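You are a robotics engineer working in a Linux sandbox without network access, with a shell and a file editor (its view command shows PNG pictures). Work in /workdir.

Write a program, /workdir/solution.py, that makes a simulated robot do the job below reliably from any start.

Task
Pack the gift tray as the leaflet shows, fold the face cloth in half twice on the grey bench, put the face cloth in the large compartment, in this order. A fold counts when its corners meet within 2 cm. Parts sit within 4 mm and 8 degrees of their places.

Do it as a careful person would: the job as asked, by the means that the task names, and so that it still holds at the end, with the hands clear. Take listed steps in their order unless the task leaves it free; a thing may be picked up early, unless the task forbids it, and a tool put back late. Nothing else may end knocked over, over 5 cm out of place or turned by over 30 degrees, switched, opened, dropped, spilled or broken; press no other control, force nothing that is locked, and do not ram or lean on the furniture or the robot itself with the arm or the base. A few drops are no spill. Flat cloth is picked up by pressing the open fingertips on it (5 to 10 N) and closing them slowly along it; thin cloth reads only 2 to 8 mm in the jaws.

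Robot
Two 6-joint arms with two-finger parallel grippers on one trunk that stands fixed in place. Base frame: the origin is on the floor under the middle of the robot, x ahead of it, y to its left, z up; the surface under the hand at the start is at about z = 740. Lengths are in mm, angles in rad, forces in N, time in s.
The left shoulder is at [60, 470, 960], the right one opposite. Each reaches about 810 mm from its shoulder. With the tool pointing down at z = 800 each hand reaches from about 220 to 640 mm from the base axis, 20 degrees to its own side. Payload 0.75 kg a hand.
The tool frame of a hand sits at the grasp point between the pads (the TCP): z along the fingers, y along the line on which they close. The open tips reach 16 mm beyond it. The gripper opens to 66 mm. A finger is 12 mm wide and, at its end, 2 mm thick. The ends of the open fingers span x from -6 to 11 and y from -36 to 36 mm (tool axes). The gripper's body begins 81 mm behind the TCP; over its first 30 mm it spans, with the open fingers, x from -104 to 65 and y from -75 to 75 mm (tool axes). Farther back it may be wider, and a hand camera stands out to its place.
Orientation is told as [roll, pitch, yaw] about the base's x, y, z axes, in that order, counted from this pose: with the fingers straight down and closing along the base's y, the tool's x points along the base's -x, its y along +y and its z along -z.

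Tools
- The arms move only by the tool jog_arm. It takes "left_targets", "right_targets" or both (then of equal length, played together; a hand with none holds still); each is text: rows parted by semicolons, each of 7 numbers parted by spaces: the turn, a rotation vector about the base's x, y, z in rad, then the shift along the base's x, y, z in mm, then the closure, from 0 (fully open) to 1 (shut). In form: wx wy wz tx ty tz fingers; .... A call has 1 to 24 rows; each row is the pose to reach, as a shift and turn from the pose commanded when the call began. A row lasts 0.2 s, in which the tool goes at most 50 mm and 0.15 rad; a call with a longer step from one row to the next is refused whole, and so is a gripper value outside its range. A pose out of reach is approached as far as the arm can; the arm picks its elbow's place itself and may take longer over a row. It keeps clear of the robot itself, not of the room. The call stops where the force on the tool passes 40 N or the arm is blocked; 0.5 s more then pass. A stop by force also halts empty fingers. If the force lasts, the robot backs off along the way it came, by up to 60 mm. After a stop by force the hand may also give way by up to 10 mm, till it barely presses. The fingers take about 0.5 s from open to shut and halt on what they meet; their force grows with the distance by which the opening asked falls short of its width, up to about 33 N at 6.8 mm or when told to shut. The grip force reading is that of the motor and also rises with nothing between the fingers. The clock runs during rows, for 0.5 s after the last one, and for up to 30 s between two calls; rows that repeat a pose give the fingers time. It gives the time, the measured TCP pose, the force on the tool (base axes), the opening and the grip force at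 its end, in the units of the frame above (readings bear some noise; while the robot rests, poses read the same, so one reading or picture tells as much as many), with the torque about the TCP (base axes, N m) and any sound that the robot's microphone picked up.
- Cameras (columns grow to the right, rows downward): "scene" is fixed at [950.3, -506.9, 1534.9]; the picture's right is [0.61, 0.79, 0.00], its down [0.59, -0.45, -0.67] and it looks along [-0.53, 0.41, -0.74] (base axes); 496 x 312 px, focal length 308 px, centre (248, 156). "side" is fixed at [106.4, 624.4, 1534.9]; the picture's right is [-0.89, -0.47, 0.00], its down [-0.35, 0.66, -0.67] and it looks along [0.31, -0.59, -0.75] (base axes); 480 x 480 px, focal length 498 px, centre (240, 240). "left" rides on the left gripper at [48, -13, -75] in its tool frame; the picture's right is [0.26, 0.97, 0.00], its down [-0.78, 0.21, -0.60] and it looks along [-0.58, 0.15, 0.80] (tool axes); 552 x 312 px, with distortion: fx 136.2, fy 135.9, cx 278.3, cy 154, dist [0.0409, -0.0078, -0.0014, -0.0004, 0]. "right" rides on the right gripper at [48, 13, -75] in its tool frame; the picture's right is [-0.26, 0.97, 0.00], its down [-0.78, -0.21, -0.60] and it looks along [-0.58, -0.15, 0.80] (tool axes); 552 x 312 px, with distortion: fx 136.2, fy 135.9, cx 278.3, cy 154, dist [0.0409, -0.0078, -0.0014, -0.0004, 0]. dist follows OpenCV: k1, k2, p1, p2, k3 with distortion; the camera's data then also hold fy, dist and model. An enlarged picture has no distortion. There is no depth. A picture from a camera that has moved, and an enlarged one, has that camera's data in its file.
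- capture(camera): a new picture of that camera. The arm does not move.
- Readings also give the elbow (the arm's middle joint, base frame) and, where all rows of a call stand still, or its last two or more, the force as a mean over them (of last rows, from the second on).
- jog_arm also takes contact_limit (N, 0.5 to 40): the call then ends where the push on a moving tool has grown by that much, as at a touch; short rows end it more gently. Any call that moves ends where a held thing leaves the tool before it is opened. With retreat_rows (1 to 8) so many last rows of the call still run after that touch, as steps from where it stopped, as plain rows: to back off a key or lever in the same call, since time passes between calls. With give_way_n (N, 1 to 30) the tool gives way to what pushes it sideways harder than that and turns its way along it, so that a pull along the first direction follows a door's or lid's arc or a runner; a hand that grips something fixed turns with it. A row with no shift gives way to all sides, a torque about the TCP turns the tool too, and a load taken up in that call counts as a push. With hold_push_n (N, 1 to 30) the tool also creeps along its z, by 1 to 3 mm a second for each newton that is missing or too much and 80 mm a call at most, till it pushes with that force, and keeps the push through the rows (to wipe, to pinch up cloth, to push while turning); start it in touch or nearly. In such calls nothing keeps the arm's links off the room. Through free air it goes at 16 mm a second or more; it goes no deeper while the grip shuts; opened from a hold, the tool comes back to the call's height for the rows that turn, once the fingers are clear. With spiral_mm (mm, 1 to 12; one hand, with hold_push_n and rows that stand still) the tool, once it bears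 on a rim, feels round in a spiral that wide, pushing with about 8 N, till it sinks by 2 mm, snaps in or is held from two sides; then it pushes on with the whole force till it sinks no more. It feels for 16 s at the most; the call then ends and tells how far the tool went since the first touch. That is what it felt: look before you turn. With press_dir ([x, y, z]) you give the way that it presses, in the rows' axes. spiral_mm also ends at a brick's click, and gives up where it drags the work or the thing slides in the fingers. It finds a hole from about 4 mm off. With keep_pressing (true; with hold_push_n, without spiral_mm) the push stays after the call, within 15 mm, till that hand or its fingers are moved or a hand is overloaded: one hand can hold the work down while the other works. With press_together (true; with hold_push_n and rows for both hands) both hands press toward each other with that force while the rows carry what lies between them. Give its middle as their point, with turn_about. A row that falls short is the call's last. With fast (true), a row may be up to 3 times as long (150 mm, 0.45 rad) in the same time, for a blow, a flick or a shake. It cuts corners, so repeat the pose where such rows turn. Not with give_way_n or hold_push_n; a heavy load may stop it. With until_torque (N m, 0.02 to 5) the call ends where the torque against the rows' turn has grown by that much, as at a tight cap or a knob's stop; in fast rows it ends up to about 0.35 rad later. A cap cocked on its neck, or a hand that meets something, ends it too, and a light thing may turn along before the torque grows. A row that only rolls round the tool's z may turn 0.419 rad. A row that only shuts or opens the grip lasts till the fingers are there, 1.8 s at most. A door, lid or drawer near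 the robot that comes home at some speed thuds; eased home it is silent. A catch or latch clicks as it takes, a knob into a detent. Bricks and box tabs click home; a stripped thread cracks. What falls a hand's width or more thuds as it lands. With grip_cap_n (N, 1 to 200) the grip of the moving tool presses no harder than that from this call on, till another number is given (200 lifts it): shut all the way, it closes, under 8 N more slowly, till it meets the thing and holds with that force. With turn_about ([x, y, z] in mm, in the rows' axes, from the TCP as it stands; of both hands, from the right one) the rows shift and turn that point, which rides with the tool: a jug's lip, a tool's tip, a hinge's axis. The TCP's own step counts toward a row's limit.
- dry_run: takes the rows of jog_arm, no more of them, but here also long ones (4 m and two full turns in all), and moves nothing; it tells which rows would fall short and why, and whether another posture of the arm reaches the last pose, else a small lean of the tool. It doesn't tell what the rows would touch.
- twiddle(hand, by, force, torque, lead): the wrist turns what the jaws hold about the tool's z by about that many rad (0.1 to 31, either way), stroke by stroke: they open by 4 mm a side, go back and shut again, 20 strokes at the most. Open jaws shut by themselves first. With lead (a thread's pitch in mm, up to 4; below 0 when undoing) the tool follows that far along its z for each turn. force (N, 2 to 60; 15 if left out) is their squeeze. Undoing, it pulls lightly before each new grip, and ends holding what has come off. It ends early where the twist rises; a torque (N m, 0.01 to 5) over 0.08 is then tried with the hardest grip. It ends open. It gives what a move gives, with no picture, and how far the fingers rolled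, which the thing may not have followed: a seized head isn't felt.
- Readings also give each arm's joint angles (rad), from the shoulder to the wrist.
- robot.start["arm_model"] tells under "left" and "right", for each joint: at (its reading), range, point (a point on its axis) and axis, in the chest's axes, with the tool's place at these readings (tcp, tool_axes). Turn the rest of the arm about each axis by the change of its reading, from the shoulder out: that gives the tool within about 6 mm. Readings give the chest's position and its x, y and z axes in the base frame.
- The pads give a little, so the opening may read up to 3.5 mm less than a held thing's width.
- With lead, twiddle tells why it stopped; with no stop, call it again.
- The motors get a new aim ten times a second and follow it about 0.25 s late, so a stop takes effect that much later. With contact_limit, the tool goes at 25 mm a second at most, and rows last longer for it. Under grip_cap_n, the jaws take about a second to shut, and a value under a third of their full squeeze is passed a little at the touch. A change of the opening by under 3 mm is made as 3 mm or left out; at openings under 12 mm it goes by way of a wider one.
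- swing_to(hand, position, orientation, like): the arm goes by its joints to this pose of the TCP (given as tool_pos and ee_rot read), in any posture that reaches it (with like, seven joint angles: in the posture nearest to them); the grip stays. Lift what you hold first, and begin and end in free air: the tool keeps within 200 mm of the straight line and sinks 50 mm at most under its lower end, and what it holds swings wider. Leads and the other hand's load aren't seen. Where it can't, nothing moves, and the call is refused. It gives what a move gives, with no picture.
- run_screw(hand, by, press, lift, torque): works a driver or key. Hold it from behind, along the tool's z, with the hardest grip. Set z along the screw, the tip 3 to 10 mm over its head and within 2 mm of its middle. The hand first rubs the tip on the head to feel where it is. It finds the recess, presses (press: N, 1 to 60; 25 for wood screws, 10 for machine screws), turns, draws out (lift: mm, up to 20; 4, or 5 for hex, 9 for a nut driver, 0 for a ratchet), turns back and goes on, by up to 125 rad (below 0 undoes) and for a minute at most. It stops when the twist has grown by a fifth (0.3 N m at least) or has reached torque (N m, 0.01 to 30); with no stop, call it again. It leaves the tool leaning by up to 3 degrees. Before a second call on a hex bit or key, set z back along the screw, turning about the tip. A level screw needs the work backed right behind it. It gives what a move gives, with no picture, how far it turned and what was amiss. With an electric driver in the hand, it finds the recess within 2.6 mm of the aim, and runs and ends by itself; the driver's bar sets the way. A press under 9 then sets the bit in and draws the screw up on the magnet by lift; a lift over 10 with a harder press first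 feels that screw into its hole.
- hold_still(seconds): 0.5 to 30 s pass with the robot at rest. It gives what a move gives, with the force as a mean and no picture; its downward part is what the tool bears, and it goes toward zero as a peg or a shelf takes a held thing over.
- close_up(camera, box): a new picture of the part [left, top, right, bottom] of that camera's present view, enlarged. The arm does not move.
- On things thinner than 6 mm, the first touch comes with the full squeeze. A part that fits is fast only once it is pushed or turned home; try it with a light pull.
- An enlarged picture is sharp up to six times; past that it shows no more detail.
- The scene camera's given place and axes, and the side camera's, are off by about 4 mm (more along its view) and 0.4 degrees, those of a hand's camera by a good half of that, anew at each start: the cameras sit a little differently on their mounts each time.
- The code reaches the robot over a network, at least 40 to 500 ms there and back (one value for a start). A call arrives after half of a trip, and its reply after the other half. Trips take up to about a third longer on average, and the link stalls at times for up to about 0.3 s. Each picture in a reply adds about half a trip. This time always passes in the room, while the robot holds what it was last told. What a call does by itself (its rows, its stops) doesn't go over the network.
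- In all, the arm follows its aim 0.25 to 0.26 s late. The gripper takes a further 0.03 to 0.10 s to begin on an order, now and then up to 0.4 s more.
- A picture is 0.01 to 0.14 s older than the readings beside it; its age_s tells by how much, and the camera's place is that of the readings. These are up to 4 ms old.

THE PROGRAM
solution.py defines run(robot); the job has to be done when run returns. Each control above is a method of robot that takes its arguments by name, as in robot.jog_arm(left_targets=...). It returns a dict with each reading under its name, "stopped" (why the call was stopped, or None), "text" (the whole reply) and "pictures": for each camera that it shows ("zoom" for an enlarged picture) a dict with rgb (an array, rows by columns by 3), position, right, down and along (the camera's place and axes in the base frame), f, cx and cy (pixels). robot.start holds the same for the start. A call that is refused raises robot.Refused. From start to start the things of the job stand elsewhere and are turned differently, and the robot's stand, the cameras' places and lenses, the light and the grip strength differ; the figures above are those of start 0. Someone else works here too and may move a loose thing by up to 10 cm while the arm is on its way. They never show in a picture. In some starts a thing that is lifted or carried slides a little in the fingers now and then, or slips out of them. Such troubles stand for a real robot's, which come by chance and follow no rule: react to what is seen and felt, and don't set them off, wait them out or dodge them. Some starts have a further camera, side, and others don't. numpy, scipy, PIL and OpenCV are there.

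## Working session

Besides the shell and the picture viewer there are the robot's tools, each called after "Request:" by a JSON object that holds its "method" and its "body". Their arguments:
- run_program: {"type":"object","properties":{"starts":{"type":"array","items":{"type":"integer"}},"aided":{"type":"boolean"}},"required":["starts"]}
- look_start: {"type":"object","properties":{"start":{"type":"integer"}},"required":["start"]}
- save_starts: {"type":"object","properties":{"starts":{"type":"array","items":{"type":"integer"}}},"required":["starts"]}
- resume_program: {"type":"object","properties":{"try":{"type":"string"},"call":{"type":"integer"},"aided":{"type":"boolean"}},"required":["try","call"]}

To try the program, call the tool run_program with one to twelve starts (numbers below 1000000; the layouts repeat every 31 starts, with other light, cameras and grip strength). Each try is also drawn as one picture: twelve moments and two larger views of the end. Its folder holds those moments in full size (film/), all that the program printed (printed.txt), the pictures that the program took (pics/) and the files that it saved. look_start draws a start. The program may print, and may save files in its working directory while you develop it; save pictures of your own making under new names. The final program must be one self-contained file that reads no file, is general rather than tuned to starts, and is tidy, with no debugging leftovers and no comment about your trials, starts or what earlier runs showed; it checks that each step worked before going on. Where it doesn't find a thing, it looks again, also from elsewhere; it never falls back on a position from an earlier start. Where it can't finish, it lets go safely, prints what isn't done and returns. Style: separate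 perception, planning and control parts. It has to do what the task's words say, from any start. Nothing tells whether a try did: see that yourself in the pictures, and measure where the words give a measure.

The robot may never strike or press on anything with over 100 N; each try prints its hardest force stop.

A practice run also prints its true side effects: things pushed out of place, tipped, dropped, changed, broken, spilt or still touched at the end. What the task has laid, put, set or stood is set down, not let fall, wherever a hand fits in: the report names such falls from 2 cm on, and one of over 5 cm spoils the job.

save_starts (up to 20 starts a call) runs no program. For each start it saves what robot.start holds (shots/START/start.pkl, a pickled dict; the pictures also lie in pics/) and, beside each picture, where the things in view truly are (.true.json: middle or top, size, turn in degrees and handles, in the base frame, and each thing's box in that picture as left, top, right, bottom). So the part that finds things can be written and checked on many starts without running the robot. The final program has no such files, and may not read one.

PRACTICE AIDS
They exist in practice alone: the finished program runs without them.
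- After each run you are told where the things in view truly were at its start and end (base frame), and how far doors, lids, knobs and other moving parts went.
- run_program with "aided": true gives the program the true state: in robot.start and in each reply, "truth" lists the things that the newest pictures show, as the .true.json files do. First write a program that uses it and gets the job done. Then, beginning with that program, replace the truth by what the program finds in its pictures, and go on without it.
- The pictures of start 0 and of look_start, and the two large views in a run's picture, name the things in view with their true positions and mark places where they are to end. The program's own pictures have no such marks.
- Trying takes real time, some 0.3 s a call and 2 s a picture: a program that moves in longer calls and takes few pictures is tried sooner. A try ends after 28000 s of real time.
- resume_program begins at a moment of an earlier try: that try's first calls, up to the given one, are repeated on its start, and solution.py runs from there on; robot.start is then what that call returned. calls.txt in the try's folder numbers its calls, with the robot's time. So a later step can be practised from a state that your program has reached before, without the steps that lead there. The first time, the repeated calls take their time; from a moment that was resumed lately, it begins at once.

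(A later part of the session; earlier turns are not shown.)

```bash
cd /workdir; cat src/c_perception2.py src/d_planning.py src/d_planning2.py
```

```text
class Corner:
    """A square corner of the cloth. The cloth fills the quarter turn that follows yaw; a low flaw marks a clear one."""

    def __init__(self, place, yaw, flaw=0.0):
        self.place, self.yaw, self.flaw = place, yaw, flaw

    def at(self, first, second):
        """The place that lies so far along its first and its second edge."""
        return self.place + first * heading(self.yaw) + second * heading(self.yaw + np.pi / 2)


class ClothOutline:
    """The outline that the cloth has in a view if it lies at the level z: points 1 mm apart, anticlockwise."""

    def __init__(self, view, camera, centre, radius, z):
        plan = Plan(centre - radius, centre + radius, 1.0)
        mask = (plan.drawn(view, camera, view.coloured(["purple"]), z) > 0.5).astype(np.uint8)
        mask = cv2.morphologyEx(cv2.morphologyEx(mask, cv2.MORPH_CLOSE, plan.disc(5)), cv2.MORPH_OPEN, plan.disc(3))
        self.area = float(mask.sum())
        self.points, self.clear = np.zeros((0, 2)), np.zeros(0, bool)
        if self.area < 600:
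            return
        points = ndimage.gaussian_filter1d(plan.outlines(mask)[0][::-1], 1.2, axis=0, mode="wrap")
        lengths = np.r_[0, np.cumsum(norm(np.diff(points, axis=0)))]
        self.points = np.array([np.interp(np.arange(lengths[-1]), lengths, column) for column in points.T]).T
        outward = unit(np.roll(self.points, -3, axis=0) - np.roll(self.points, 3, axis=0))[:, ::-1] * [1, -1]
        beside = np.c_[self.points + 6 * outward, np.full(len(outward), z)]
        level = view.sample((view.log - view.white).mean(axis=2), view.pixels(apply(inverse(camera), beside))[None])[0]
        self.clear = (level > -0.82) & (abs(self.points - centre) < radius - 3).all(axis=1)

    def corners(self, arm=36, bluntness=3.5):
        """The places where two straight stretches of that length meet squarely, the clearest first."""
        count = len(self.points)
        if count < 3 * arm:
            return []
        lines, flaws = [], 0.0
        for way in (1, -1):
            index = (np.arange(count)[:, None] + way * np.arange(int(1.5 * bluntness) + 1, arm)) % count
            stretch = self.points[index]
            middle = stretch.mean(axis=1)
            along = unit(np.einsum("k,nkc->nc", np.linspace(-1, 1, index.shape[1]), stretch))
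            lines.append((middle, along))
            bend = abs(cross(along[:, None], stretch - middle[:, None])).max(axis=1)
            flaws = flaws + (bend / 2.0) ** 2 + 12 * (1 - self.clear[index].mean(axis=1))
        (first_middle, first), (second_middle, second) = lines
        sine = cross(first, second)
        places = first_middle + first * (cross(second_middle - first_middle, second) / np.maximum(sine, 0.1))[:, None]
        skew = np.arctan2(sine, (first * second).sum(axis=1)) - np.pi / 2
        flaws = flaws + (skew / 0.2) ** 2 + (norm(places - self.points) / bluntness) ** 2
        best = np.flatnonzero((flaws < 9) & (flaws == ndimage.minimum_filter1d(flaws, arm, mode="wrap")))
        return sorted((Corner(places[k], angle_of(first[k]) + skew[k] / 2, flaws[k]) for k in best),
                      key=lambda corner: corner.flaw)

    def edge_at(self, place, outward, length, reach):
        """The place, moved outward or inward on to the outline's stretch of that length around it, if that is seen."""
        offsets = self.points[self.clear] - place
        offsets = offsets[(abs(cross(outward, offsets)) < length / 2) & (abs(offsets @ outward) < reach)] @ outward
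        return place + np.median(offsets) * outward if len(offsets) > 12 else place

    def box(self):
        """The corners of the least rectangle round the outline, anticlockwise from the far right one, and its sides."""
        centre, sides, degrees = cv2.minAreaRect(self.points.astype(np.float32))
        yaw = wrap(np.radians(degrees), np.pi / 2)
        sides = np.array(sides if abs(wrap(np.radians(degrees) - yaw, np.pi)) < 1 else sides[::-1])
        corners = [Corner(centre + x * sides[0] / 2 * heading(yaw) + y * sides[1] / 2 * heading(yaw + np.pi / 2),
                          yaw + (k + 1) * np.pi / 2) for k, (x, y) in enumerate(((1, -1), (1, 1), (-1, 1), (-1, -1)))]
        return corners, sides


# ======================================================================== planning

WORK_AREA = (np.array([235.0, -640.0]), np.array([700.0, 640.0]))
REACH = 588.0
CARRY_HEIGHT = 40.0
TRAVEL_Z = BENCH + 125
GRIP_HEIGHT = {DISH: 8.5, RACK: 13.0, SOAP: 7.0, LIGHT: 10.0}
RELEASE_HEIGHT = {DISH: 2.0, RACK: 5.0, SOAP: 2.0, LIGHT: 1.5}
FINGER_FLOOR = {DISH: 13.0, RACK: 26.0, SOAP: 33.0, LIGHT: 13.0}
SEAT_LEVEL = {DISH: TRAY_FLOOR, RACK: 7.5, SOAP: 30.5, LIGHT: TRAY_FLOOR}
SEAT_DEPTH = {DISH: 7.5, RACK: 15.0, SOAP: 0.0, LIGHT: 7.5}
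RISE_LIMIT = {DISH: 2.4, RACK: 4.5, SOAP: 4.5, LIGHT: 1.2}
GRIPPER_BODY = block((-104, 65), (-75, 75), (-111, -81))
RESTING = {"left": make_pose((300, 250), 1020, 0.0, (0.15, 0)), "right": make_pose((300, -290), 1020, 0.0, (0.15, 0))}


def lookouts(hand):
    """Poses from which a hand's camera sees its side of the bench."""
    rest = RESTING[hand]
    side = np.sign(rest[1])
    return [rest, rest + [0, 0, 20, 0, 0.4, 0], make_pose((330, 470 * side), 1040, 0.0, (0.35, 0)),
            make_pose((340, 110 * side), 1000, 0.0, (0.4, -0.2 * side))]


def turned_near(pose, arm):
    """The pose with its yaw counted so that the wrist need not wind round."""
    bearing = arm.bearing(pose)
    return np.r_[pose[:3], bearing + wrap(pose[3] - bearing), pose[4:]]


def viewpoint(arm, place, distance, yaw=None):
    """The most upright pose in which a hand's camera has a place on the bench in clear view."""
    bearing = arm.bearing(place)
    for lean in np.arange(0, 1.0, 0.04):
        pose = drawn_back(make_pose(place, BENCH, bearing if yaw is None else yaw, lean * heading(bearing)), distance)
        pose[:3] -= (36 - 0.1 * distance) * tool_frame(pose)[:3, 0]
        if arm.stretch(pose) <= REACH:
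            break
    return turned_near(pose, arm)


def run_up(arm, pose):
    """A pose aslant above the given one. Coming from there, the joints' friction and play act alike each time."""
    outward, sideways = heading(arm.bearing(pose)), heading(arm.bearing(pose) + np.pi / 2)
    return pose + np.r_[np.clip(REACH - arm.stretch(pose), 0, 5) * outward + 8 * sideways, 16, 0.05, -0.03 * sideways]


def strain(arm, pose, far):
    """How awkward a pose near the bench is. The gripper should stay short of x = far, where the leaflet leans."""
    body = apply(tool_frame(pose), GRIPPER_BODY)
    winding = abs(wrap(pose[3] - arm.bearing(pose)))
    if arm.stretch(pose) > REACH or body[:, 2].min() < BENCH + 35 or winding > 2.7:
        return np.inf
    return norm(pose[4:]) + 0.1 * winding + max(0.0, (body[:, 0] - 0.5 * (body[:, 2] - BENCH)).max() - far) / 40


def best_pose(arm, place, z, yaws, far, present, sideways=(0.0,)):
    """The least awkward pose at a place that has one of the yaws and leans about its closing line, and its strain.

    Of two that are about as good, it is the one nearer to the present pose.
    """
    choices = []
    for yaw, lean, side in itertools.product(yaws, np.arange(-0.9, 0.91, 0.05), sideways):
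        pose = turned_near(make_pose(place, z, yaw, lean * heading(yaw) + side * heading(yaw + np.pi / 2)), arm)
        choices.append((strain(arm, pose, far) + 4 * abs(side), pose))
    cost, pose = min(choices, key=lambda choice: choice[0] + 0.03 * abs(choice[1][3] - present[3]))
    return pose, cost


def grasp_pose(arm, shape, place, far, present):
    """Where the fingers take a part across its width, and the pose's strain."""
    yaws = np.arange(12) * np.pi / 6 if shape is LIGHT else yaw_of(place) + np.array([0, np.pi])
    return best_pose(arm, place[:2, 3], place[2, 3] + GRIP_HEIGHT[shape], yaws, far, present, (0, -0.1, 0.1, -0.2, 0.2))


def finger_room(pose, width, gap, obstacles):
    """How far the nearest obstacle point is from the space in which the fingers close from gap to width."""
    x, y, z = apply(inverse(tool_frame(pose)), obstacles).T
    rise = FINGERTIPS[2] - z
    return np.max([-rise, abs(x - FINGERTIPS[0]) - 5 - 0.27 * rise, width / 2 - 2 - abs(y),
                   abs(y) - gap / 2 - 2.2 - 0.47 * rise], axis=0).min()


def cramped_grasp(arm, shape, place, gap, obstacles):
    """Where the fingers take a part that lies, maybe tilted, among obstacles, and the pose's strain."""
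    lean = -unit(place[:2, 2]) * min(tilt_of(place), 0.5)
    yaws = np.arange(12) * np.pi / 6 if shape is LIGHT else yaw_of(place) + np.array([0, np.pi])
    shifts = [0] if shape is LIGHT else shape.size[0] * np.array([0, -0.22, 0.22])
    choices = []
    for yaw, shift, height in itertools.product(yaws, shifts, (GRIP_HEIGHT[shape], shape.size[2] - 5.5)):
        spot = apply(place, np.array([shift, 0, height]))
        pose = turned_near(make_pose(spot, spot[2], yaw, lean), arm)
        room = finger_room(pose, shape.size[1], gap, obstacles)
        choices.append((strain(arm, pose, np.inf) + max(0.0, 3 - room) / 3 + abs(shift) / 60 + height / 50, pose))
    cost, pose = min(choices, key=lambda choice: choice[0])
    return pose, cost


def placing_pose(arm, held, goal, yaws):
    """The pose that brings a held part to its goal, turned by that one of the yaws which suits the arm best."""
    poses = [pose_of(goal @ level_frame(0, 0, 0, yaw) @ inverse(held), arm.bearing(goal[:2, 3])) for yaw in yaws]
    return min(poses, key=lambda pose: abs(pose[3] - arm.bearing(pose)) + max(0.0, arm.stretch(pose) - REACH) / 5)


def inspection_poses(arm, shape, goal):
    """Two poses from which a part in its place shows from well apart, over the large compartment for the second."""
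    top, yaw = apply(goal, shape.size * UP), yaw_of(goal)
    return [turned_near(drawn_back(make_pose(top, top[2], yaw, lean * heading(yaw + np.pi / 2)), 70), arm)
            for lean in (-0.1, 0.55)]


def relay_goal(giver, taker, shape, held, clutter, front):
    """A free place on the bench at which one arm can set a held part down and the other can take it."""
    choices = []
    for x, y, yaw in itertools.product(front + np.arange(0, 200, 12), np.arange(-168, 169, 14), np.radians([90, 110, 70, 130, 50])):
        reach = norm(np.array([x, y]) - taker.shoulder[:2])
        if reach > REACH + 70:
            continue
        goal = level_frame(x, y, BENCH, yaw)
        local = abs((clutter - goal[:2, 3]) @ goal[:2, :2]) - shape.size[:2] / 2 - [0, 14]
        room = min(norm(np.maximum(local, 0)).min(initial=35), 35)
        pose = placing_pose(giver, held, goal, (0, np.pi))
        if room > 3 and giver.stretch(pose) <= REACH:
            edge = max(0.0, front + 22 + abs(heading(yaw)[0]) * shape.size[0] / 2 - x)
            choices.append((max(0.0, reach - REACH + 8) / 30 + (35 - room) ** 2 / 250 + edge / 40
                            + 0.3 * abs(yaw - np.pi / 2) + reach / 2000, goal))
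    if not choices:
        raise Trouble("no free place between the arms")
    return min(choices, key=lambda choice: choice[0])[1]


def carry_path(start, end, lift, tall, radius, front):
    """Poses from above start to above end that keep low, going round tall things where that is not far.

    lift is the fingertips' height over the held part's foot; tall holds points on the tops of tall things.
    """
    def sampled(via):
        corners = np.array([start[:2], via, end[:2]])
        lengths = np.r_[0, np.cumsum(norm(np.diff(corners, axis=0)) + 1e-6)]
        along = np.linspace(0, lengths[-1], int(lengths[-1] / 28) + 2)
        places = np.array([np.interp(along, lengths, column) for column in corners.T]).T
        gaps = norm(places[:, None] - tall[:, :2]) - radius
        return places, (tall[:, 2] + 12 - 2 * np.maximum(gaps, 0)).max(axis=1, initial=BENCH + CARRY_HEIGHT)

    middle = (start[:2] + end[:2]) / 2
    vias = [np.maximum(middle + [dx, dy], [front + 10, -np.inf]) for dx in range(-150, 91, 30) for dy in (-50, 0, 50)]
    places, heights = min((sampled(via) for via in [middle, *vias]), key=lambda route: (
        norm(np.diff(route[0], axis=0)).sum() + 3 * (route[1] - BENCH - CARRY_HEIGHT).sum()))
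    shares = np.linspace(0, 1, len(places))[:, None]
    return list(np.c_[places, heights + lift, start[3:] + shares * (end[3:] - start[3:])])


CLOTH = 272.0
LAYER = 6.0
SCOOP_LEAN = 0.82
OWN_SIDE = {"left": 1, "right": -1}


def reachable(arm, pose, way=None):
    """The pose, leaned that way, or else away from the shoulder, as far as it takes to reach it."""
    away = np.r_[0, 0, 0, 0, 0.02 * heading(arm.bearing(pose) if way is None else way)]
    while arm.stretch(pose) > REACH and norm(pose[4:]) < 1:
        pose = pose + away
    return turned_near(pose, arm)


def in_the_way(spots, shape, place, pose, gap, margin):
    """Which places lie within a margin of a part, or of where the fingers come down that take it in this pose."""
    x, y, _ = (apply(inverse(tool_frame(pose)), np.c_[spots, np.full(len(spots), pose[2])]) - FINGERTIPS).T
    return (distance_to(shape, place, spots) < margin) | ((abs(x) < 17 + margin) & (abs(y) < gap / 2 + 4 + margin))


def pinning_pose(arm, shape, place):
    """The pose of the left hand above the left end of a part, leaning so as to leave room on its right."""
    end = place[:2, 3] + 0.6 * (shape.size[0] - shape.size[1]) * np.sign(place[1, 0]) * place[:2, 0]
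    return reachable(arm, make_pose(end, BENCH + shape.size[2] + 14, -0.3, (0, -0.5)))


def clearing_slide(cloth, crowded, others, front, far):
    """A short slide that takes the cloth's places off one thing and not on to others; each is a shape and its place."""
    def crowding(shift):
        return sum(weight * (np.maximum(25 - distance_to(*thing, cloth + shift), 0) ** 2).sum()
                   for weight, thing in [(4, crowded)] + [(1, other) for other in others]
                   ) + (np.maximum(abs(cloth[:, 0] + shift[0] - (front + far) / 2) - (far - front) / 2, 0) ** 2).sum()

    return min((90 * heading(angle) for angle in np.arange(16) * np.pi / 8), key=crowding)


def corner_pair(seen):
    """Of the corners seen from two places, the likeliest two ends of one hem, anticlockwise; or None.

    A corner that lies on the bench shows at the same place from both; the tip of a raised fold does not.
    """
    corners = [Corner(corner.place, corner.yaw, corner.flaw + 4) for corner in seen[0] + seen[1]]
    for first, second in itertools.product(*seen):
        apart = norm(first.place - second.place)
        if apart < 16:
            corners.append(Corner((first.place + second.place) / 2, first.yaw + wrap(second.yaw - first.yaw) / 2,
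                                  (first.flaw + second.flaw) / 2 + (apart / 8) ** 2))
    choices = []
    for first, second in itertools.permutations(corners, 2):
        line = second.place - first.place
        bends = abs(wrap(np.array([first.yaw, second.yaw - np.pi / 2]) - angle_of(line)))
        if 140 < norm(line) < CLOTH + 25 and bends.max() < 1.25:
            cost = first.flaw + second.flaw + max(0.0, CLOTH - 25 - norm(line)) / 20 + (bends ** 2).sum()
            choices.append((cost + abs(wrap(angle_of(line) - np.pi / 2)) / 2, first, second))
    return min(choices, key=lambda choice: choice[0])[1:] if choices else None


def edge_pose(arm, corner, side, inside, back, z, lean):
    """A pose by the left (side 1) or right (side -1) end of a hem that closes along it, the camera beyond it.

    It lies inside from the side edge and back from the hem, and leans inward.
    """
    inward, backward = corner.yaw + np.pi / 2 * np.array([side > 0, side < 0])
    place = corner.place + inside * heading(inward) + back * heading(backward)
    return reachable(arm, make_pose(place, z, backward, lean * heading(inward)))


def hem_pose(arm, ends, side, span, back, height, lean):
    """The pose of the left (side 1) or right (side -1) of two hands that hold a hem so far back from two places."""
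    line = unit(ends[1] - ends[0])
    backward = angle_of(line) + np.pi / 2
    place = (ends[0] + ends[1] + side * span * line) / 2 + back * heading(backward)
    return reachable(arm, make_pose(place, BENCH + height, backward, -0.25 * side * line - lean * heading(backward)))


def lies_straight(right, left):
    """Whether these two corners end a hem that lies stretched out across the bench."""
    line = left.place - right.place
    bends = wrap(np.array([np.pi / 2, right.yaw, left.yaw - np.pi / 2]) - angle_of(line))
    return abs(norm(line) - CLOTH) < 14 and abs(bends).max() < 0.17


def fold_ends(outline, across):
    """The places on the right and the left end of the once folded cloth that lie so far from its fold."""
    corners, sides = outline.box()
    near = heading(corners[0].yaw + np.pi / 2)
    fold = [outline.edge_at(corners[3].at(0, share * sides[1]), near, 80, 20) for share in (0.22, 0.78)]
    way = unit(fold[1] - fold[0])
    middle = np.mean(fold, axis=0) + across * heading(angle_of(way) - np.pi / 2)
    return [outline.edge_at(middle + side * sides[1] / 2 * way, side * way, 50, 25) for side in (-1, 1)]


def scoop_pose(arm, place, inward, inside, gap, z):
    """A pose that leans toward a fold at this place, with the lower fingertip so far inside it and at the level z."""
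    middle = place + (inside + gap / 2 * np.cos(SCOOP_LEAN)) * heading(inward)
    return reachable(arm, make_pose(middle, z + gap / 2 * np.sin(SCOOP_LEAN), inward - np.pi / 2,
                                    SCOOP_LEAN * heading(inward)), inward)


def trail_ends(hand, site, number):
    """Where a hanging cloth first touches the bench, and where the hand ends that draws it out."""
    ways = ([((-40, 330), (30, -30)), ((-80, 130), (190, 90)), ((30, -10), (-20, 350))] if hand == "left"
            else [((-80, 0), (170, -40))])
    return site + np.array(ways[number % len(ways)])


def is_folded(outline, folds):
    """Whether the outline is that of the cloth with all its corners together after so many folds."""
    if outline.area < 6000:
        return False
    sides = outline.box()[1]
    excess = sides - (CLOTH / 2, CLOTH / folds)
    return outline.area > 0.85 * sides.prod() and -10 < excess.min() and (excess < (24 if folds == 1 else 28, 30)).all()


def in_compartment(outline, tray):
    local = apply(inverse(tray), np.c_[outline.points, np.full(len(outline.points), BENCH)]) - LARGE_COMPARTMENT
    return bool((abs(local[:, :2]) < COMPARTMENT_SIZE / 2 + 3).all())
```

```bash
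cd /workdir; cat src/f_packing.py
```

```text
# ========================================================================= the job

class Cell:
    """The robot with its picture of the world, and the skills that both parts of the job use."""

    def __init__(self, robot):
        self.world = World(robot.start)
        self.eyes = Eyes(robot, self.world)
        self.motion = Motion(robot, self.world)
        self.left, self.right = (self.motion.hands[name] for name in HANDS)
        self.tray = Thing(TRAY)

    @property
    def front(self):
        """The least x at which the bench is known to bear."""
        return self.world.outline_points(self.tray)[:, 0].min() - 10

    @property
    def far(self):
        return self.world.outline_points(self.tray)[:, 0].max()

    @property
    def beside(self):
        """The y from which on the bench is clear of the tray."""
        return self.world.outline_points(self.tray)[:, 1].max()

    def go(self, hand, path, **options):
        stopped = self.motion.follow({hand: path}, **options)
        if stopped and "left the tool" not in stopped:
            self.motion.follow({hand: [raised(hand.pose, 40)]})
        return not stopped

    def travel(self, hand, pose, gap=None):
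        """Takes an empty hand to a pose, high enough to pass over everything."""
        here = hand.pose
        path = [pose]
        if norm(pose[:2] - here[:2]) > 60 or abs(pose[3] - here[3]) > 0.5:
            path = [raised(end, max(0.0, TRAVEL_Z - end[2])) for end in (here, pose)] + path
        return self.go(hand, path, gaps={hand: hand.gap if gap is None else gap})

    def rest(self, *hands):
        for hand in hands:
            if norm(hand.pose[:3] - RESTING[hand.name][:3]) > 30 or norm(hand.pose[3:] - RESTING[hand.name][3:]) > 0.15:
                self.travel(hand, RESTING[hand.name])

    def calibrate_cameras(self):
        """Finds how each hand's camera sits on its mount from where the fingertips show."""
        for hand in (self.left, self.right):
            tips = apply(hand.tool, np.vstack(finger_pieces(hand.opening)))
            self.world.update(self.eyes.look(hand.name, tips), [Thing(FINGERS)], 4.5)

    def search(self, things, others=()):
        """Finds the things on the bench, looking from more places until all are clearly seen."""
        found = {thing.shape: [] for thing in things}
        taken = [self.world.place_of(other)[:2, 3] for other in others if other.base is not None]
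        hands = (self.right, self.left) if TRAY in found else (self.left, self.right)
        stations = [(hand, lookouts(hand.name)[k]) for ks in ((0, 1), (2, 3)) for hand in hands for k in ks]
        for number, (hand, pose) in enumerate([*stations[:4], (None, None), *stations[4:]]):
            if hand:
                self.rest(self.left if hand is self.right else self.right)
                self.travel(hand, pose, Hand.WIDEST)
            view = self.eyes.look(hand.name if hand else "scene")
            for shape, best in found.items():
                for sighting in sightings(view, self.world.camera(view), shape, *WORK_AREA):
                    if shape is TRAY or not (self.in_tray(sighting[1]) or any(norm(sighting[1] - p) < 40 for p in taken)):
                        best.append(sighting)
            chosen = choose_sightings(things, found)
            if number % 2 and all(thing in chosen and chosen[thing][0] > CLEAR_SCORE[thing.shape] for thing in things):
                break
        for thing, (_, place, yaw) in chosen.items():
            self.world.lay(thing, place, yaw, 30)
        missing = [thing.shape.name for thing in things if thing not in chosen]
        if missing:
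            raise Trouble("not found: " + ", ".join(missing))

    def in_tray(self, place, margin=10):
        local = apply(inverse(self.world.place_of(self.tray)), np.array([*place, BENCH]))
        return bool((abs(local[:2]) < TRAY.size[:2] / 2 + margin).all())

    def resight(self, hand, thing, radius, others=()):
        """Finds a thing anew near where it was, from where the hand is. Returns the view that shows it, or None."""
        place = self.world.place_of(thing)[:3, 3]
        view = self.eyes.look(hand.name, place + ring(radius + thing.shape.size[0] / 2, 0))
        if thing is self.tray and thing.contents:
            self.world.jostled(thing)
            if self.world.update(view, [thing], 8, least=0.78):
                return view
        rivals = [self.world.place_of(other)[:2, 3] for other in [*others, *self.tray.contents]
                  if other.shape.colours == thing.shape.colours]
        found = sightings(view, self.world.camera(view), thing.shape, place[:2] - radius, place[:2] + radius,
                          yaw_of(thing.base) if thing is self.tray else None)
        for score, spot, yaw in sorted(found, key=lambda s: norm(s[1] - place[:2]) / 400 - s[0]):
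            if any(norm(spot - rival) < 30 for rival in rivals):
                continue
            if (thing is self.tray or not self.in_tray(spot)) and self.world.update_at(view, thing, spot, yaw):
                return view
            if (thing is not self.tray and (self.in_tray(place[:2], 120) or not self.in_tray(spot))
                    and score > 0.5 and self.world.update_at(view, thing, spot, yaw, level=False)):
                return view
        return None

    def set_down(self, hand, foot):
        """Lowers what a hand holds, whose foot is at that level, till it bears on something, and lets go."""
        self.motion.follow({hand: [raised(hand.pose, BENCH - foot)]}, step=10, contact_limit=9)
        self.motion.set_jaws({hand: Hand.WIDEST}, rows=4)
        self.go(hand, [raised(hand.pose, 60)], step=20)

    def withdraw(self):
        """Sets down whatever the hands still hold, and takes them clear."""
        for hand in (self.right, self.left):
            if hand.gap == 0 and hand.opening > 1.2:
                self.set_down(hand, hand.pose[2] - 6)
            self.rest(hand)

    def look_at_tray(self, x=-40, z=210, yaw=0.0):
        """Measures the tray's place anew from above it. Tells whether it was seen."""
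        tray = self.world.place_of(self.tray)
        place = apply(tray, np.array([x, 0, 0]))
        self.travel(self.right, turned_near(make_pose(place, BENCH + z, yaw_of(tray) + yaw), self.right.arm), Hand.WIDEST)
        return self.resight(self.right, self.tray, 110)

    def survey_tray(self):
        """Finds the tray, and learns the right arm's errors from two views of it."""
        for _ in range(3):
            self.search([self.tray])
            if self.look_at_tray() and self.look_at_tray(-60, 130, np.pi / 2):
                return
        raise Trouble("the tray was not found")


CLEAR_SCORE = {TRAY: 0.6, DISH: 0.6, RACK: 0.8, SOAP: 0.72, LIGHT: 0.86}


def choose_sightings(things, found):
    """Gives each thing its best sighting, no two at one place."""
    chosen = {}
    ranked = sorted(((shape, sighting) for shape, group in found.items() for sighting in group),
                    key=lambda entry: CLEAR_SCORE[entry[0]] - entry[1][0])
    for shape, sighting in ranked:
        waiting = [thing for thing in things if thing.shape is shape and thing not in chosen]
        if waiting and all(norm(sighting[1] - other[1]) > 45 for other in chosen.values()):
            chosen[waiting[0]] = sighting
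    return chosen


class Packer:
    """Puts the five parts in the tray."""

    HOLD_DOUBTS = [(1.5, 0.6, 1.2, 0.015, 0.025, 0.012), (2.5, 0.6, 1.5, 0.015, 0.2, 0.012),
                   (7.0, 0.6, 6.0, 0.015, 0.12, 0.012), (16.0, 0.6, 14.0, 0.015, 0.3, 0.012)]
    SEAT_DOUBTS = [(3.0, 3.0, 2.0, 0.04, 0.04, 0.06), (8.0, 8.0, 6.0, 0.18, 0.18, 0.18)]

    def __init__(self, cell, folder):
        self.cell, self.world, self.eyes, self.motion = cell, cell.world, cell.eyes, cell.motion
        self.folder, self.slides, self.crowded = folder, 0, None
        self.parts = [Thing(shape) for shape in (DISH, RACK, SOAP, LIGHT, LIGHT)]
        self.packed = cell.tray.contents
        self.clutter = self.cloth = np.zeros((0, 2))

    def spots(self, part):
        """Where in the tray the leaflet has the part and, if it is stacked, where the one beneath it is."""
        index = self.parts.index(part)
        spot = np.array([WELLS_X, (0, 0, 0, -WELLS_Y, WELLS_Y)[index]])
        return [spot, self.packed[self.parts[index - 1]][:2, 3]] if part.shape in (RACK, SOAP) else [spot]

    def goal(self, part):
        spots = self.spots(part)
        place = 0.6 * spots[0] + 0.4 * spots[-1]
        return self.world.place_of(self.cell.tray) @ level_frame(*place, SEAT_LEVEL[part.shape], np.pi / 2)

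    def others(self, part):
        return [other for other in self.parts if other is not part and other not in self.packed]

    def run(self):
        """Packs the parts that are not in their places, until a look over the tray shows them all there."""
        for _ in range(3):
            waiting = [part for part in self.parts if part not in self.packed]
            if waiting:
                self.cell.search(waiting)
            for part in waiting:
                if not any(self.pack(part, attempt / 5) for attempt in range(7)):
                    raise Trouble("the %s is not in its place" % part.shape.name)
            if self.review():
                return
        raise Trouble("the parts do not stay in their places")

    def review(self):
        """Looks whether the parts that show from above are still in their places."""
        self.cell.rest(self.cell.left)
        if not (self.cell.look_at_tray(-60, 150, np.pi / 2) or self.cell.look_at_tray()):
            raise Trouble("the tray was not seen")
        for part in self.parts[2:]:
            if not self.in_place(part, 1.2):
                print("REVIEW FAILED", part.shape.name)  #D
                self.recover(self.cell.right, part, 1.2)
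        return len(self.packed) == len(self.parts)

    def pack(self, part, slack):
        """One attempt to bring the part from where it is to its place; slack widens the limits that it must keep."""
        cell, hand = self.cell, self.cell.right
        if not cell.in_tray(self.world.place_of(part)[:2, 3]):
            self.map_bench(part)
        costs = {other: self.grasp(other, part)[1] for other in (cell.left, hand)}
        if costs[hand] > max(0.45, costs[cell.left]):
            cell.rest(hand)
            if not (self.take(cell.left, part) and self.relay(part)):
                return self.recover(cell.left, part, slack)
        cell.rest(cell.left)
        verdict = self.in_place(part, slack) if self.take(hand, part) and self.insert(part) else None
        return self.recover(hand, part, slack) if verdict is None else verdict

    def recover(self, hand, part, slack):
        """Looks for a part that is not where it was thought to be. Tells whether it is seen at its place."""
        print("LOST", part.shape.name, hand.pose, hand.opening)  #D
        cell = self.cell
        if self.holds(hand, part):
            cell.set_down(hand, self.world.place_of(part)[2, 3])
        last = self.world.place_of(part)
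        self.world.lay(part, last[:2, 3], yaw_of(last), 30)
        self.motion.set_jaws({hand: Hand.WIDEST})
        cell.go(hand, [raised(hand.pose, 40)])
        cell.rest(cell.left if hand is cell.right else cell.right)
        for turned in (0, np.pi / 2):
            cell.travel(hand, viewpoint(hand.arm, last[:2, 3], 180, hand.arm.bearing(last[:2, 3]) + turned))
            if cell.resight(hand, part, 130, self.others(part)):
                near = norm(self.world.place_of(part)[:2, 3] - self.goal(part)[:2, 3]) < 8
                return bool(near and hand is cell.right and self.in_place(part, slack))
        cell.search([part], self.others(part))
        return False

    def cramped(self, part):
        place = self.world.place_of(part)
        return self.cell.in_tray(place[:2, 3]) or tilt_of(place) > 0.08 or place[2, 3] > BENCH + 4

    def grasp(self, hand, part):
        """The pose in which the hand takes the part, its strain and the gap to come with."""
        shape, place = part.shape, self.world.place_of(part)
        gap = min(shape.size[1] + (10 if self.cramped(part) else 18), Hand.WIDEST)
        if not self.cramped(part):
            return *grasp_pose(hand.arm, shape, place, self.cell.far, hand.pose), gap
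        rims = [apply(spot, rim(*other.shape.size)) for other, spot in self.packed.items()]
        obstacles = apply(self.world.place_of(self.cell.tray), np.vstack([TRAY_WALLS, *rims]))
        return *cramped_grasp(hand.arm, shape, place, gap, obstacles), gap

    def map_bench(self, part):
        """Notes what lies between the arms, and what is too tall to carry things over."""
        self.cell.rest(self.cell.left, self.cell.right)
        views = [self.eyes.look(name) for name in HANDS]
        plan = Plan((WORK_AREA[0][0], -330), (640, 330), 6.0)
        self.cloth = plan.places[covered_bench(self.world, views, plan, ["purple"])]
        clutter = plan.places[covered_bench(self.world, views, plan, ["purple", "pink", "teal", "brown"])]
        own = self.world.place_of(part)[:2, 3]
        self.clutter = np.vstack([clutter[norm(clutter - own) > norm(part.shape.size[:2]) / 2 + 8], self.cloth])

    def clear_cloth(self, hand, part, view):
        """Slides the cloth aside if the view shows it where it would be caught with the part. Tells whether it did."""
        things = [(thing.shape, self.world.place_of(thing)) for thing in (part, self.cell.tray, *self.others(part))]
        spots, depths = cloth_around(view, self.world.camera(view), things[0][1][:2, 3])
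        pose, _, gap = self.grasp(hand, part)
        crowded = self.crowded is part
        caught = spots[in_the_way(spots, *things[0], pose, gap, 12 if crowded else 3)]
        print("  cloth beside", len(caught), len(spots))  #D
        if len(caught) < 6 or len(self.cloth) < 100 or self.slides == 6:
            return False
        self.slides, self.crowded = self.slides + 1, part
        costs = 2 * np.maximum(18 - depths, 0) + norm(spots - caught.mean(axis=0))
        slide = clearing_slide(self.cloth, things[0], things[1:], self.cell.front, self.cell.far)
        pin = pinning_pose(self.cell.left.arm, *things[0])
        apart = (norm(spots - pin[:2]) > 135) & (spots[:, 1] < pin[1] - 95)
        if crowded and apart.any() and norm(pin[4:]) < 0.7:
            self.unhook(pin, spots[apart][np.argmin(costs[apart])])
        else:
            grip = spots[np.argmin(costs + 2 * abs(distance_to(*things[0], spots) - 32))]
            self.folder.drag(grip, slide, gap=40.0, lift=30.0)
        return True

    def unhook(self, pin, grip):
        """Holds a part down with the left hand while the right one pulls off the cloth that is caught on it."""
        cell, left, right = self.cell, self.cell.left, self.cell.right
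        cell.rest(right)
        cell.travel(left, pin, 0.0)
        self.motion.follow({left: [raised(pin, BENCH - 6 - pin[2])]}, step=7, contact_limit=12)
        pose, away = reachable(right.arm, make_pose(grip, BENCH + 12, 0.3, (0, 0.22))), unit(grip - pin[:2])
        cell.travel(right, raised(pose, 70), Hand.WIDEST)
        if self.folder.pinch(right, pose, 44.0, 10.0) is not None:
            for far, height in ((70, 150), (70, 35)):
                cell.go(right, [reachable(right.arm, make_pose(grip + far * away, BENCH + height, 0.3, (0, 0.22)))], step=14)
                self.folder.log("pulled")  #D
        self.folder.release(right, gap=60.0)
        cell.go(left, [raised(left.pose, 60)], step=20)
        self.motion.set_jaws({left: Hand.WIDEST})
        cell.rest(right, left)

    def line_up(self, hand, target, measure, within):
        """Brings the hand to a pose that each new picture tells more exactly, coming from above."""
        for attempt in range(7):
            pose = target()
            miss = pose - hand.pose
            print("  line", miss)  #D
            size = max(norm(miss[:2]), abs(miss[2]) / 2, 60 * abs(miss[3]), 30 * norm(miss[4:]))
            if attempt and size < within * (0.9 + attempt / 8):
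                break
            if norm(miss[:2]) > 45:
                self.cell.travel(hand, raised(pose, 45))
            if not (self.cell.go(hand, [run_up(hand.arm, pose), pose], step=12) and measure()):
                return False
        return True

    def take(self, hand, part):
        """Grips the part, having looked at it from high and from close above."""
        shape, world, cell = part.shape, self.world, self.cell
        clearance = shape.size[2] - GRIP_HEIGHT[shape] + 14

        def grasp(above=0.0):
            pose, cost, _ = self.grasp(hand, part)
            if np.isinf(cost):
                raise Trouble("the %s is out of reach" % shape.name)
            return pose + np.r_[above * world.place_of(part)[:3, 2], 0, 0, 0]

        def measure():
            view = self.eyes.look(hand.name, world.outline_points(part))
            return world.update(view, [part], 6) or cell.resight(hand, part, 115, self.others(part))

        cell.travel(hand, drawn_back(grasp(), 115), Hand.WIDEST)
        if not (self.cramped(part) and measure()):
            view = cell.resight(hand, part, 110, self.others(part))
            if not view or self.clear_cloth(hand, part, view):
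                return False
        if not self.line_up(hand, lambda: grasp(clearance), measure, 1.9):
            return False
        pose, down = grasp(), -world.place_of(part)[:3, 2]
        self.motion.set_jaws({hand: self.grasp(hand, part)[2]})
        for spare in (5.0, 0.5):
            depth = (pose - hand.pose)[:3] @ down - spare
            if depth > 1.5 and self.motion.sink(hand, depth, 3.0 + spare, down):
                return False
        print("  down", hand.name, shape.name, pose - hand.pose)  #D
        self.motion.settle({hand: pose}, 3.0, 1)
        self.motion.set_jaws({hand: 0.0})
        print("  shut", pose - hand.pose, hand.opening)  #D
        self.note_held(hand, part)
        return self.holds(hand, part)

    def holds(self, hand, part):
        return part.holder == hand.name and abs(hand.opening - part.shape.size[1] + 1.5) < 5

    def note_held(self, hand, part):
        """Counts the part's place from the tool, whose jaws have centred it."""
        held = inverse(hand.tool) @ self.world.place_of(part)
        across = np.array([0.0, 1.0, 0.0])
        upright = unit(held[:3, 2] * [1, 0, 1])
        held = frame(held[:3, 3] * [1, 0, 1], np.array([np.cross(across, upright), across, upright]).T)
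        self.world.put(part, held, [3.0, 0.8, 3.0, 0.02, 0.06, 0.015], hand.name)

    def let_go(self, hand, part):
        """Opens the fingers, a little higher up if something keeps them from it, and draws them back."""
        place, width = self.world.place_of(part), part.shape.size[1]
        for _ in range(3):
            self.motion.set_jaws({hand: min(width + 14, Hand.WIDEST)}, rows=3)
            if hand.opening > width + 5:
                break
            print("  in: jammed", hand.opening)  #D
            self.motion.set_jaws({hand: 0.0})
            self.cell.go(hand, [raised(hand.pose, 6)])
        self.world.lay(part, place[:2, 3], yaw_of(place), 3.0)
        self.cell.go(hand, [raised(hand.pose, 30), drawn_back(raised(hand.pose, 30), 40)], step=20)

    def held(self, hand, part):
        return inverse(hand.tool) @ self.world.place_of(part)

    def check_hold(self, hand, part, over_tray=False):
        """Measures how the part sits in the fingers, and where the hand is over the tray."""
        if not self.holds(hand, part):
            return False
        world, tray = self.world, self.cell.tray
        points = world.outline_points(part)
        if over_tray:
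            points = np.vstack([points, points.mean(axis=0) + ring(85, -10)])
        view = self.eyes.look(hand.name, points)
        world.remeasure(view, [part], self.held(hand, part), self.HOLD_DOUBTS, holder=hand.name)
        if over_tray and not world.update(view, [part, tray], 6, least=0.35):
            print("  tray not seen")  #D
            here = hand.pose
            self.cell.go(hand, [raised(here, 45)], step=15)
            found = self.cell.resight(hand, tray, 120)
            print("  resight", found)  #D
        return self.holds(hand, part)

    def carry(self, hand, part, end):
        """Lifts the part and carries it low to above the end pose."""
        start = hand.pose
        lift = start[2] - self.world.place_of(part)[2, 3]
        tray = self.world.place_of(self.cell.tray)
        stack = [apply(tray @ place, other.shape.body) for other, place in self.packed.items() if other.shape is SOAP]
        heap = np.c_[self.cloth, np.full(len(self.cloth), BENCH + 58)][::3]
        path = carry_path(start, end, lift, np.vstack([heap, *stack]), part.shape.size[0] / 2 + 12, self.cell.front)
        return self.cell.go(hand, path, step=30)

    def relay(self, part):
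        """Sets the part that the left hand holds down where the right hand can take it."""
        cell, hand = self.cell, self.cell.left
        if not (cell.go(hand, [raised(hand.pose, 20)], step=10) and self.check_hold(hand, part)):
            return False
        goal = relay_goal(hand.arm, cell.right.arm, part.shape, self.held(hand, part), self.clutter, cell.front)
        if not (self.carry(hand, part, placing_pose(hand.arm, self.held(hand, part), goal, (0, np.pi)))
                and self.check_hold(hand, part)):
            return False
        pose = placing_pose(hand.arm, self.held(hand, part), goal, (0, np.pi))
        if not cell.go(hand, [raised(pose, 14)], step=12) or self.motion.sink(hand, hand.pose[2] - pose[2], 3.5):
            return False
        print("relay", goal[:3, 3], pose - hand.pose)  #D
        self.let_go(hand, part)
        return cell.resight(hand, part, 40, self.others(part))

    def insert(self, part):
        """Lowers the part that the right hand holds into its place and lets go.

        Where it meets a rim it is lifted and lowered anew: aside to where it tipped in the fingers, or else on a guess.
        """
        cell, hand = self.cell, self.cell.right
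        release = RELEASE_HEIGHT[part.shape]
        hover = SEAT_DEPTH[part.shape] + 6 if SEAT_DEPTH[part.shape] else release
        aside = np.zeros(2)

        def target(above=0.0):
            pose = placing_pose(hand.arm, self.held(hand, part), self.goal(part), (0, np.pi))
            return pose + [*aside, max(above, BENCH + FINGER_FLOOR[part.shape] - pose[2]), 0, 0, 0]

        def measure():
            return self.check_hold(hand, part, over_tray=True)

        if not (cell.go(hand, [raised(hand.pose, 20)], step=10) and self.check_hold(hand, part)
                and self.carry(hand, part, target()) and measure()):
            return False
        for attempt in range(5):
            if not self.line_up(hand, lambda: target(hover), measure, 1.05):
                return False
            if hover == release:
                break
            upright = self.held(hand, part)[:3, 2]
            touched = self.motion.sink(hand, hand.pose[2] - target(release)[2], 2.0, contact_limit=9 + 2 * attempt)
            self.world.jostled(cell.tray)
            short = hand.pose[2] - target(release)[2] + bool(touched or hand.push > 10)
            print("  in", target(release) - hand.pose, hand.push)  #D
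            if part.shape is LIGHT and not self.check_hold(hand, part):
                return False
            if attempt == 4 or (short < 2.5 + attempt / 2 and norm(self.held(hand, part)[:3, 2] - upright) < 0.09):
                break
            if not (cell.go(hand, [raised(hand.pose, 25)], step=12) and measure()):
                return False
            tipped = (hand.tool[:3, :3] @ (self.held(hand, part)[:3, 2] - upright))[:2]
            aside = aside + 1.6 * unit(tipped) if norm(tipped) > 0.07 else 1.4 * (attempt > 0) * heading(2.4 * attempt)
            print("  in: tipped", tipped, aside)  #D
        self.let_go(hand, part)
        return True

    def sight(self, part):
        """In the tray's frame: where the right hand's camera is, and where a part near its place seems to be from there."""
        world, tray = self.world, self.cell.tray
        view = self.eyes.look("right", self.goal(part)[:3, 3] + ring(100, 0))
        if not world.remeasure(view, [part, tray], self.goal(part), self.SEAT_DOUBTS, 0.52, sunk=SEAT_DEPTH[part.shape]):
            return None
        from_base = inverse(world.place_of(tray))
        return (from_base @ world.camera(view))[:3, 3], from_base @ world.place_of(part)

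    def in_place(self, part, slack):
        """Whether two views show the part sitting level in its place; None if they do not show it near there."""
        cell, shape, sights = self.cell, part.shape, []
        self.packed.pop(part, None)
        for pose in inspection_poses(cell.right.arm, shape, self.goal(part)):
            cell.go(cell.right, [pose], gaps={cell.right: Hand.WIDEST})
            sights.append(self.sight(part) or (cell.resight(cell.right, cell.tray, 110) and self.sight(part)))
            if not sights[-1]:
                return None
        spot, yaw, rises = seating(shape, sights, SEAT_LEVEL[shape])
        print("seated", shape.name, spot - self.spots(part)[0], np.degrees(yaw - np.pi / 2).round(1), "rises", rises, "raw", [(p[:3, 3] - [*self.spots(part)[0], SEAT_LEVEL[shape]]).round(1).tolist() + [tilt_of(p).round(2)] for _, p in sights])  #D
        if (norm(spot - self.spots(part)).max() > slack + (2.4 if shape in (RACK, SOAP) else 3.0)
                or rises.max() > slack + RISE_LIMIT[shape] or (shape is not LIGHT and abs(yaw - np.pi / 2) > 0.11)):
            return False
        self.packed[part] = level_frame(*spot, SEAT_LEVEL[shape], yaw)
        return True
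```

```bash
cd /workdir; cat tools/final.sh tools/p.sh tools/ev.sh tools/sum.sh; ls; ls runs 2>/dev/null | tail -15; tools/p.sh 058_start59 | tail -90
```

```text
#!/bin/sh
cd /workdir; cat src/*.py | grep -v '#D$' | grep -v '^ *self\.log("' > ${1:-solution.py}; python3 -m py_compile ${1:-solution.py}
#!/bin/sh
sed 's/surprise//; s/   fit //' /workdir/runs/$1/out.txt | cut -c1-${2:-140} | grep -E "^  in|seated|STOP|not|LOST|REVIEW|TROUB|Error|real|down [lr]|NOTE|resight"
#!/bin/sh
# ev.sh RUN : compact list of cloth events
cd /workdir; awk '/^STATE0/{f=1} f' runs/$1/out.txt | sed 's/np.float64//g; s/array//g; s/\([0-9]\)\.[0-9]*\([] ,)]\)/\1\2/g; s/  */ /g' | grep -v "CHECKP\|^down\|^free\|^open\|^   fit\|^ fit\|^NOTE\|^pair n\|^hover\|^under" | sed 's/| [lr] \[ *\(29[0-9]\|30[0-9]\)[^|]*//g; s/^pair .*\], \(\[[^[]*\(\[[^]]*\][^[]*\)*\]\)\]$/pair \1/' | tr -d '(),' | cut -c1-${W:-170}
#!/bin/sh
cd /workdir; date; python3 an/tab.py "$1*"
for r in runs/$1_*; do echo ${r#runs/} $(grep "^TROUBLE\|^Runtime\|^ALL DONE\|Error" $r/out.txt | cut -c1-60) $(tail -1 $r/out.txt) lost $(grep -c "^LOST" $r/out.txt) failed $(grep -c "^FAILED" $r/out.txt) pair $(grep -c "^pair  " $r/out.txt) $(grep "^HEM\|^STATE\|^REVIEW" $r/out.txt | awk '{print $1}' | sed 's/STATE//'); done
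__pycache__
an
exp
pics
runs
shots
solution.py
src
start0
tmp
tools
057_start52
057_start53
057_start68
058_start54
058_start55
058_start56
058_start57
058_start58
058_start59
058_start60
058_start62
058_start63
058_start69
058_start71
058_start80
  down left soap dish [ 1.12  1.4   0.02 -0.    0.01 -0.01]
  down right soap dish [-1.45 -0.05  0.25  0.01  0.   -0.01]
STOP 65 stopped in row 2 (right hand): the force on the tool changed by as much as was asked; the commanded pose now lies on the row's line,
  in [ 0.74  0.13 -3.7   0.01 -0.   -0.  ] 0.8
  in: tipped [-0.    0.01] [0. 0.]
STOP 72 stopped in row 2 (right hand): the force on the tool changed by as much as was asked; the commanded pose now lies on the row's line,
  in [ 0.56  0.56 -4.52 -0.    0.    0.  ] 4.8
  in: tipped [0.   0.01] [-1.03  0.95]
STOP 83 stopped in row 2 (right hand): the force on the tool changed by as much as was asked; the commanded pose now lies on the row's line,
  in [-0.15 -0.33 -2.88  0.    0.   -0.  ] 0.1
  in: tipped [0.   0.01] [ 0.12 -1.39]
STOP 92 stopped in row 2 (right hand): the force on the tool changed by as much as was asked; the commanded pose now lies on the row's line,
  in [ 0.52 -0.53 -4.35  0.01  0.    0.  ] 5.0
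  in: tipped [-0.    0.02] [0.85 1.11]
  in [-0.37 -1.09  0.36  0.01  0.   -0.01] 5.4
seated soap dish [0.22 0.51] -0.2 rises [ 0.97 -0.08] raw [[0.2, 0.7, 0.4, np.float64(0.02)], [0.9, -0.5, 1.8, np.float64(0.0)]]
  down left slatted rack [ 0.06 -0.03 -0.48  0.01  0.   -0.  ]
  down right slatted rack [-0.6  -0.8   0.96  0.   -0.01 -0.  ]
  in [ 0.34  0.05  1.7  -0.    0.   -0.  ] 3.3
seated slatted rack [-1.66 -1.15] 0.3 rises [0.8  1.12] raw [[-1.4, -1.1, -0.1, np.float64(0.01)], [-1.6, -1.6, 1.0, np.float64(0.01)]]
  down right slatted rack [ 2.14  1.52 -0.42 -0.   -0.01 -0.  ]
  in [ 1.45  0.03  0.82 -0.    0.    0.  ] 2.9
seated slatted rack [-1.68 -0.95] -0.1 rises [0.44 0.91] raw [[-1.4, -0.8, -0.1, np.float64(0.0)], [-1.6, -1.4, 0.8, np.float64(0.01)]]
  down left guest soap [ 0.69 -0.07  0.21  0.01  0.01 -0.01]
  down right guest soap [ 0.18  1.03  0.31  0.    0.   -0.  ]
seated guest soap [-2.76 -1.79] -0.3 rises [1.63 1.58] raw [[-1.9, -1.5, -0.9, np.float64(0.0)], [-3.6, -1.6, -0.7, np.float64(0.0)]]
  down right guest soap [ 2.44 -1.23  0.15 -0.   -0.01 -0.01]
seated guest soap [-3.04 -1.46] 0.0 rises [1.59 1.58] raw [[-2.2, -1.2, -0.9, np.float64(0.01)], [-3.9, -1.4, -0.6, np.float64(0.0)]]
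  down right guest soap [ 0.34 -0.73  0.26  0.   -0.01 -0.  ]
seated guest soap [-2.45 -1.76] -0.3 rises [1.78 1.7 ] raw [[-1.6, -1.5, -0.9, np.float64(0.0)], [-3.3, -1.6, -0.7, np.float64(0.0)]]
  down right guest soap [ 1.46  1.18 -0.91 -0.   -0.01 -0.01]
seated guest soap [-2.91 -2.07] -0.0 rises [1.77 1.72] raw [[-2.0, -1.8, -1.0, np.float64(0.01)], [-3.7, -1.9, -0.6, np.float64(0.0)]]
  down right guest soap [-0.92  1.1  -0.16  0.   -0.    0.  ]
seated guest soap [-2.33 -2.39] -0.1 rises [1.67 1.65] raw [[-1.5, -2.1, -0.9, np.float64(0.0)], [-3.2, -2.2, -0.7, np.float64(0.0)]]
  down right guest soap [ 0.98 -0.94  0.1  -0.01 -0.01 -0.01]
seated guest soap [-3.72 -0.74] -0.4 rises [1.73 1.73] raw [[-2.8, -0.4, -1.0, np.float64(0.01)], [-4.5, -0.7, -0.5, np.float64(0.0)]]
  down right guest soap [ 0.59 -0.53 -0.16  0.   -0.01 -0.01]
seated guest soap [-2.44 -3.02] -0.1 rises [1.69 1.65] raw [[-1.6, -2.7, -0.9, np.float64(0.0)], [-3.3, -2.9, -0.7, np.float64(0.0)]]
TROUBLE the guest soap is not in its place
real 484 sim 528
```

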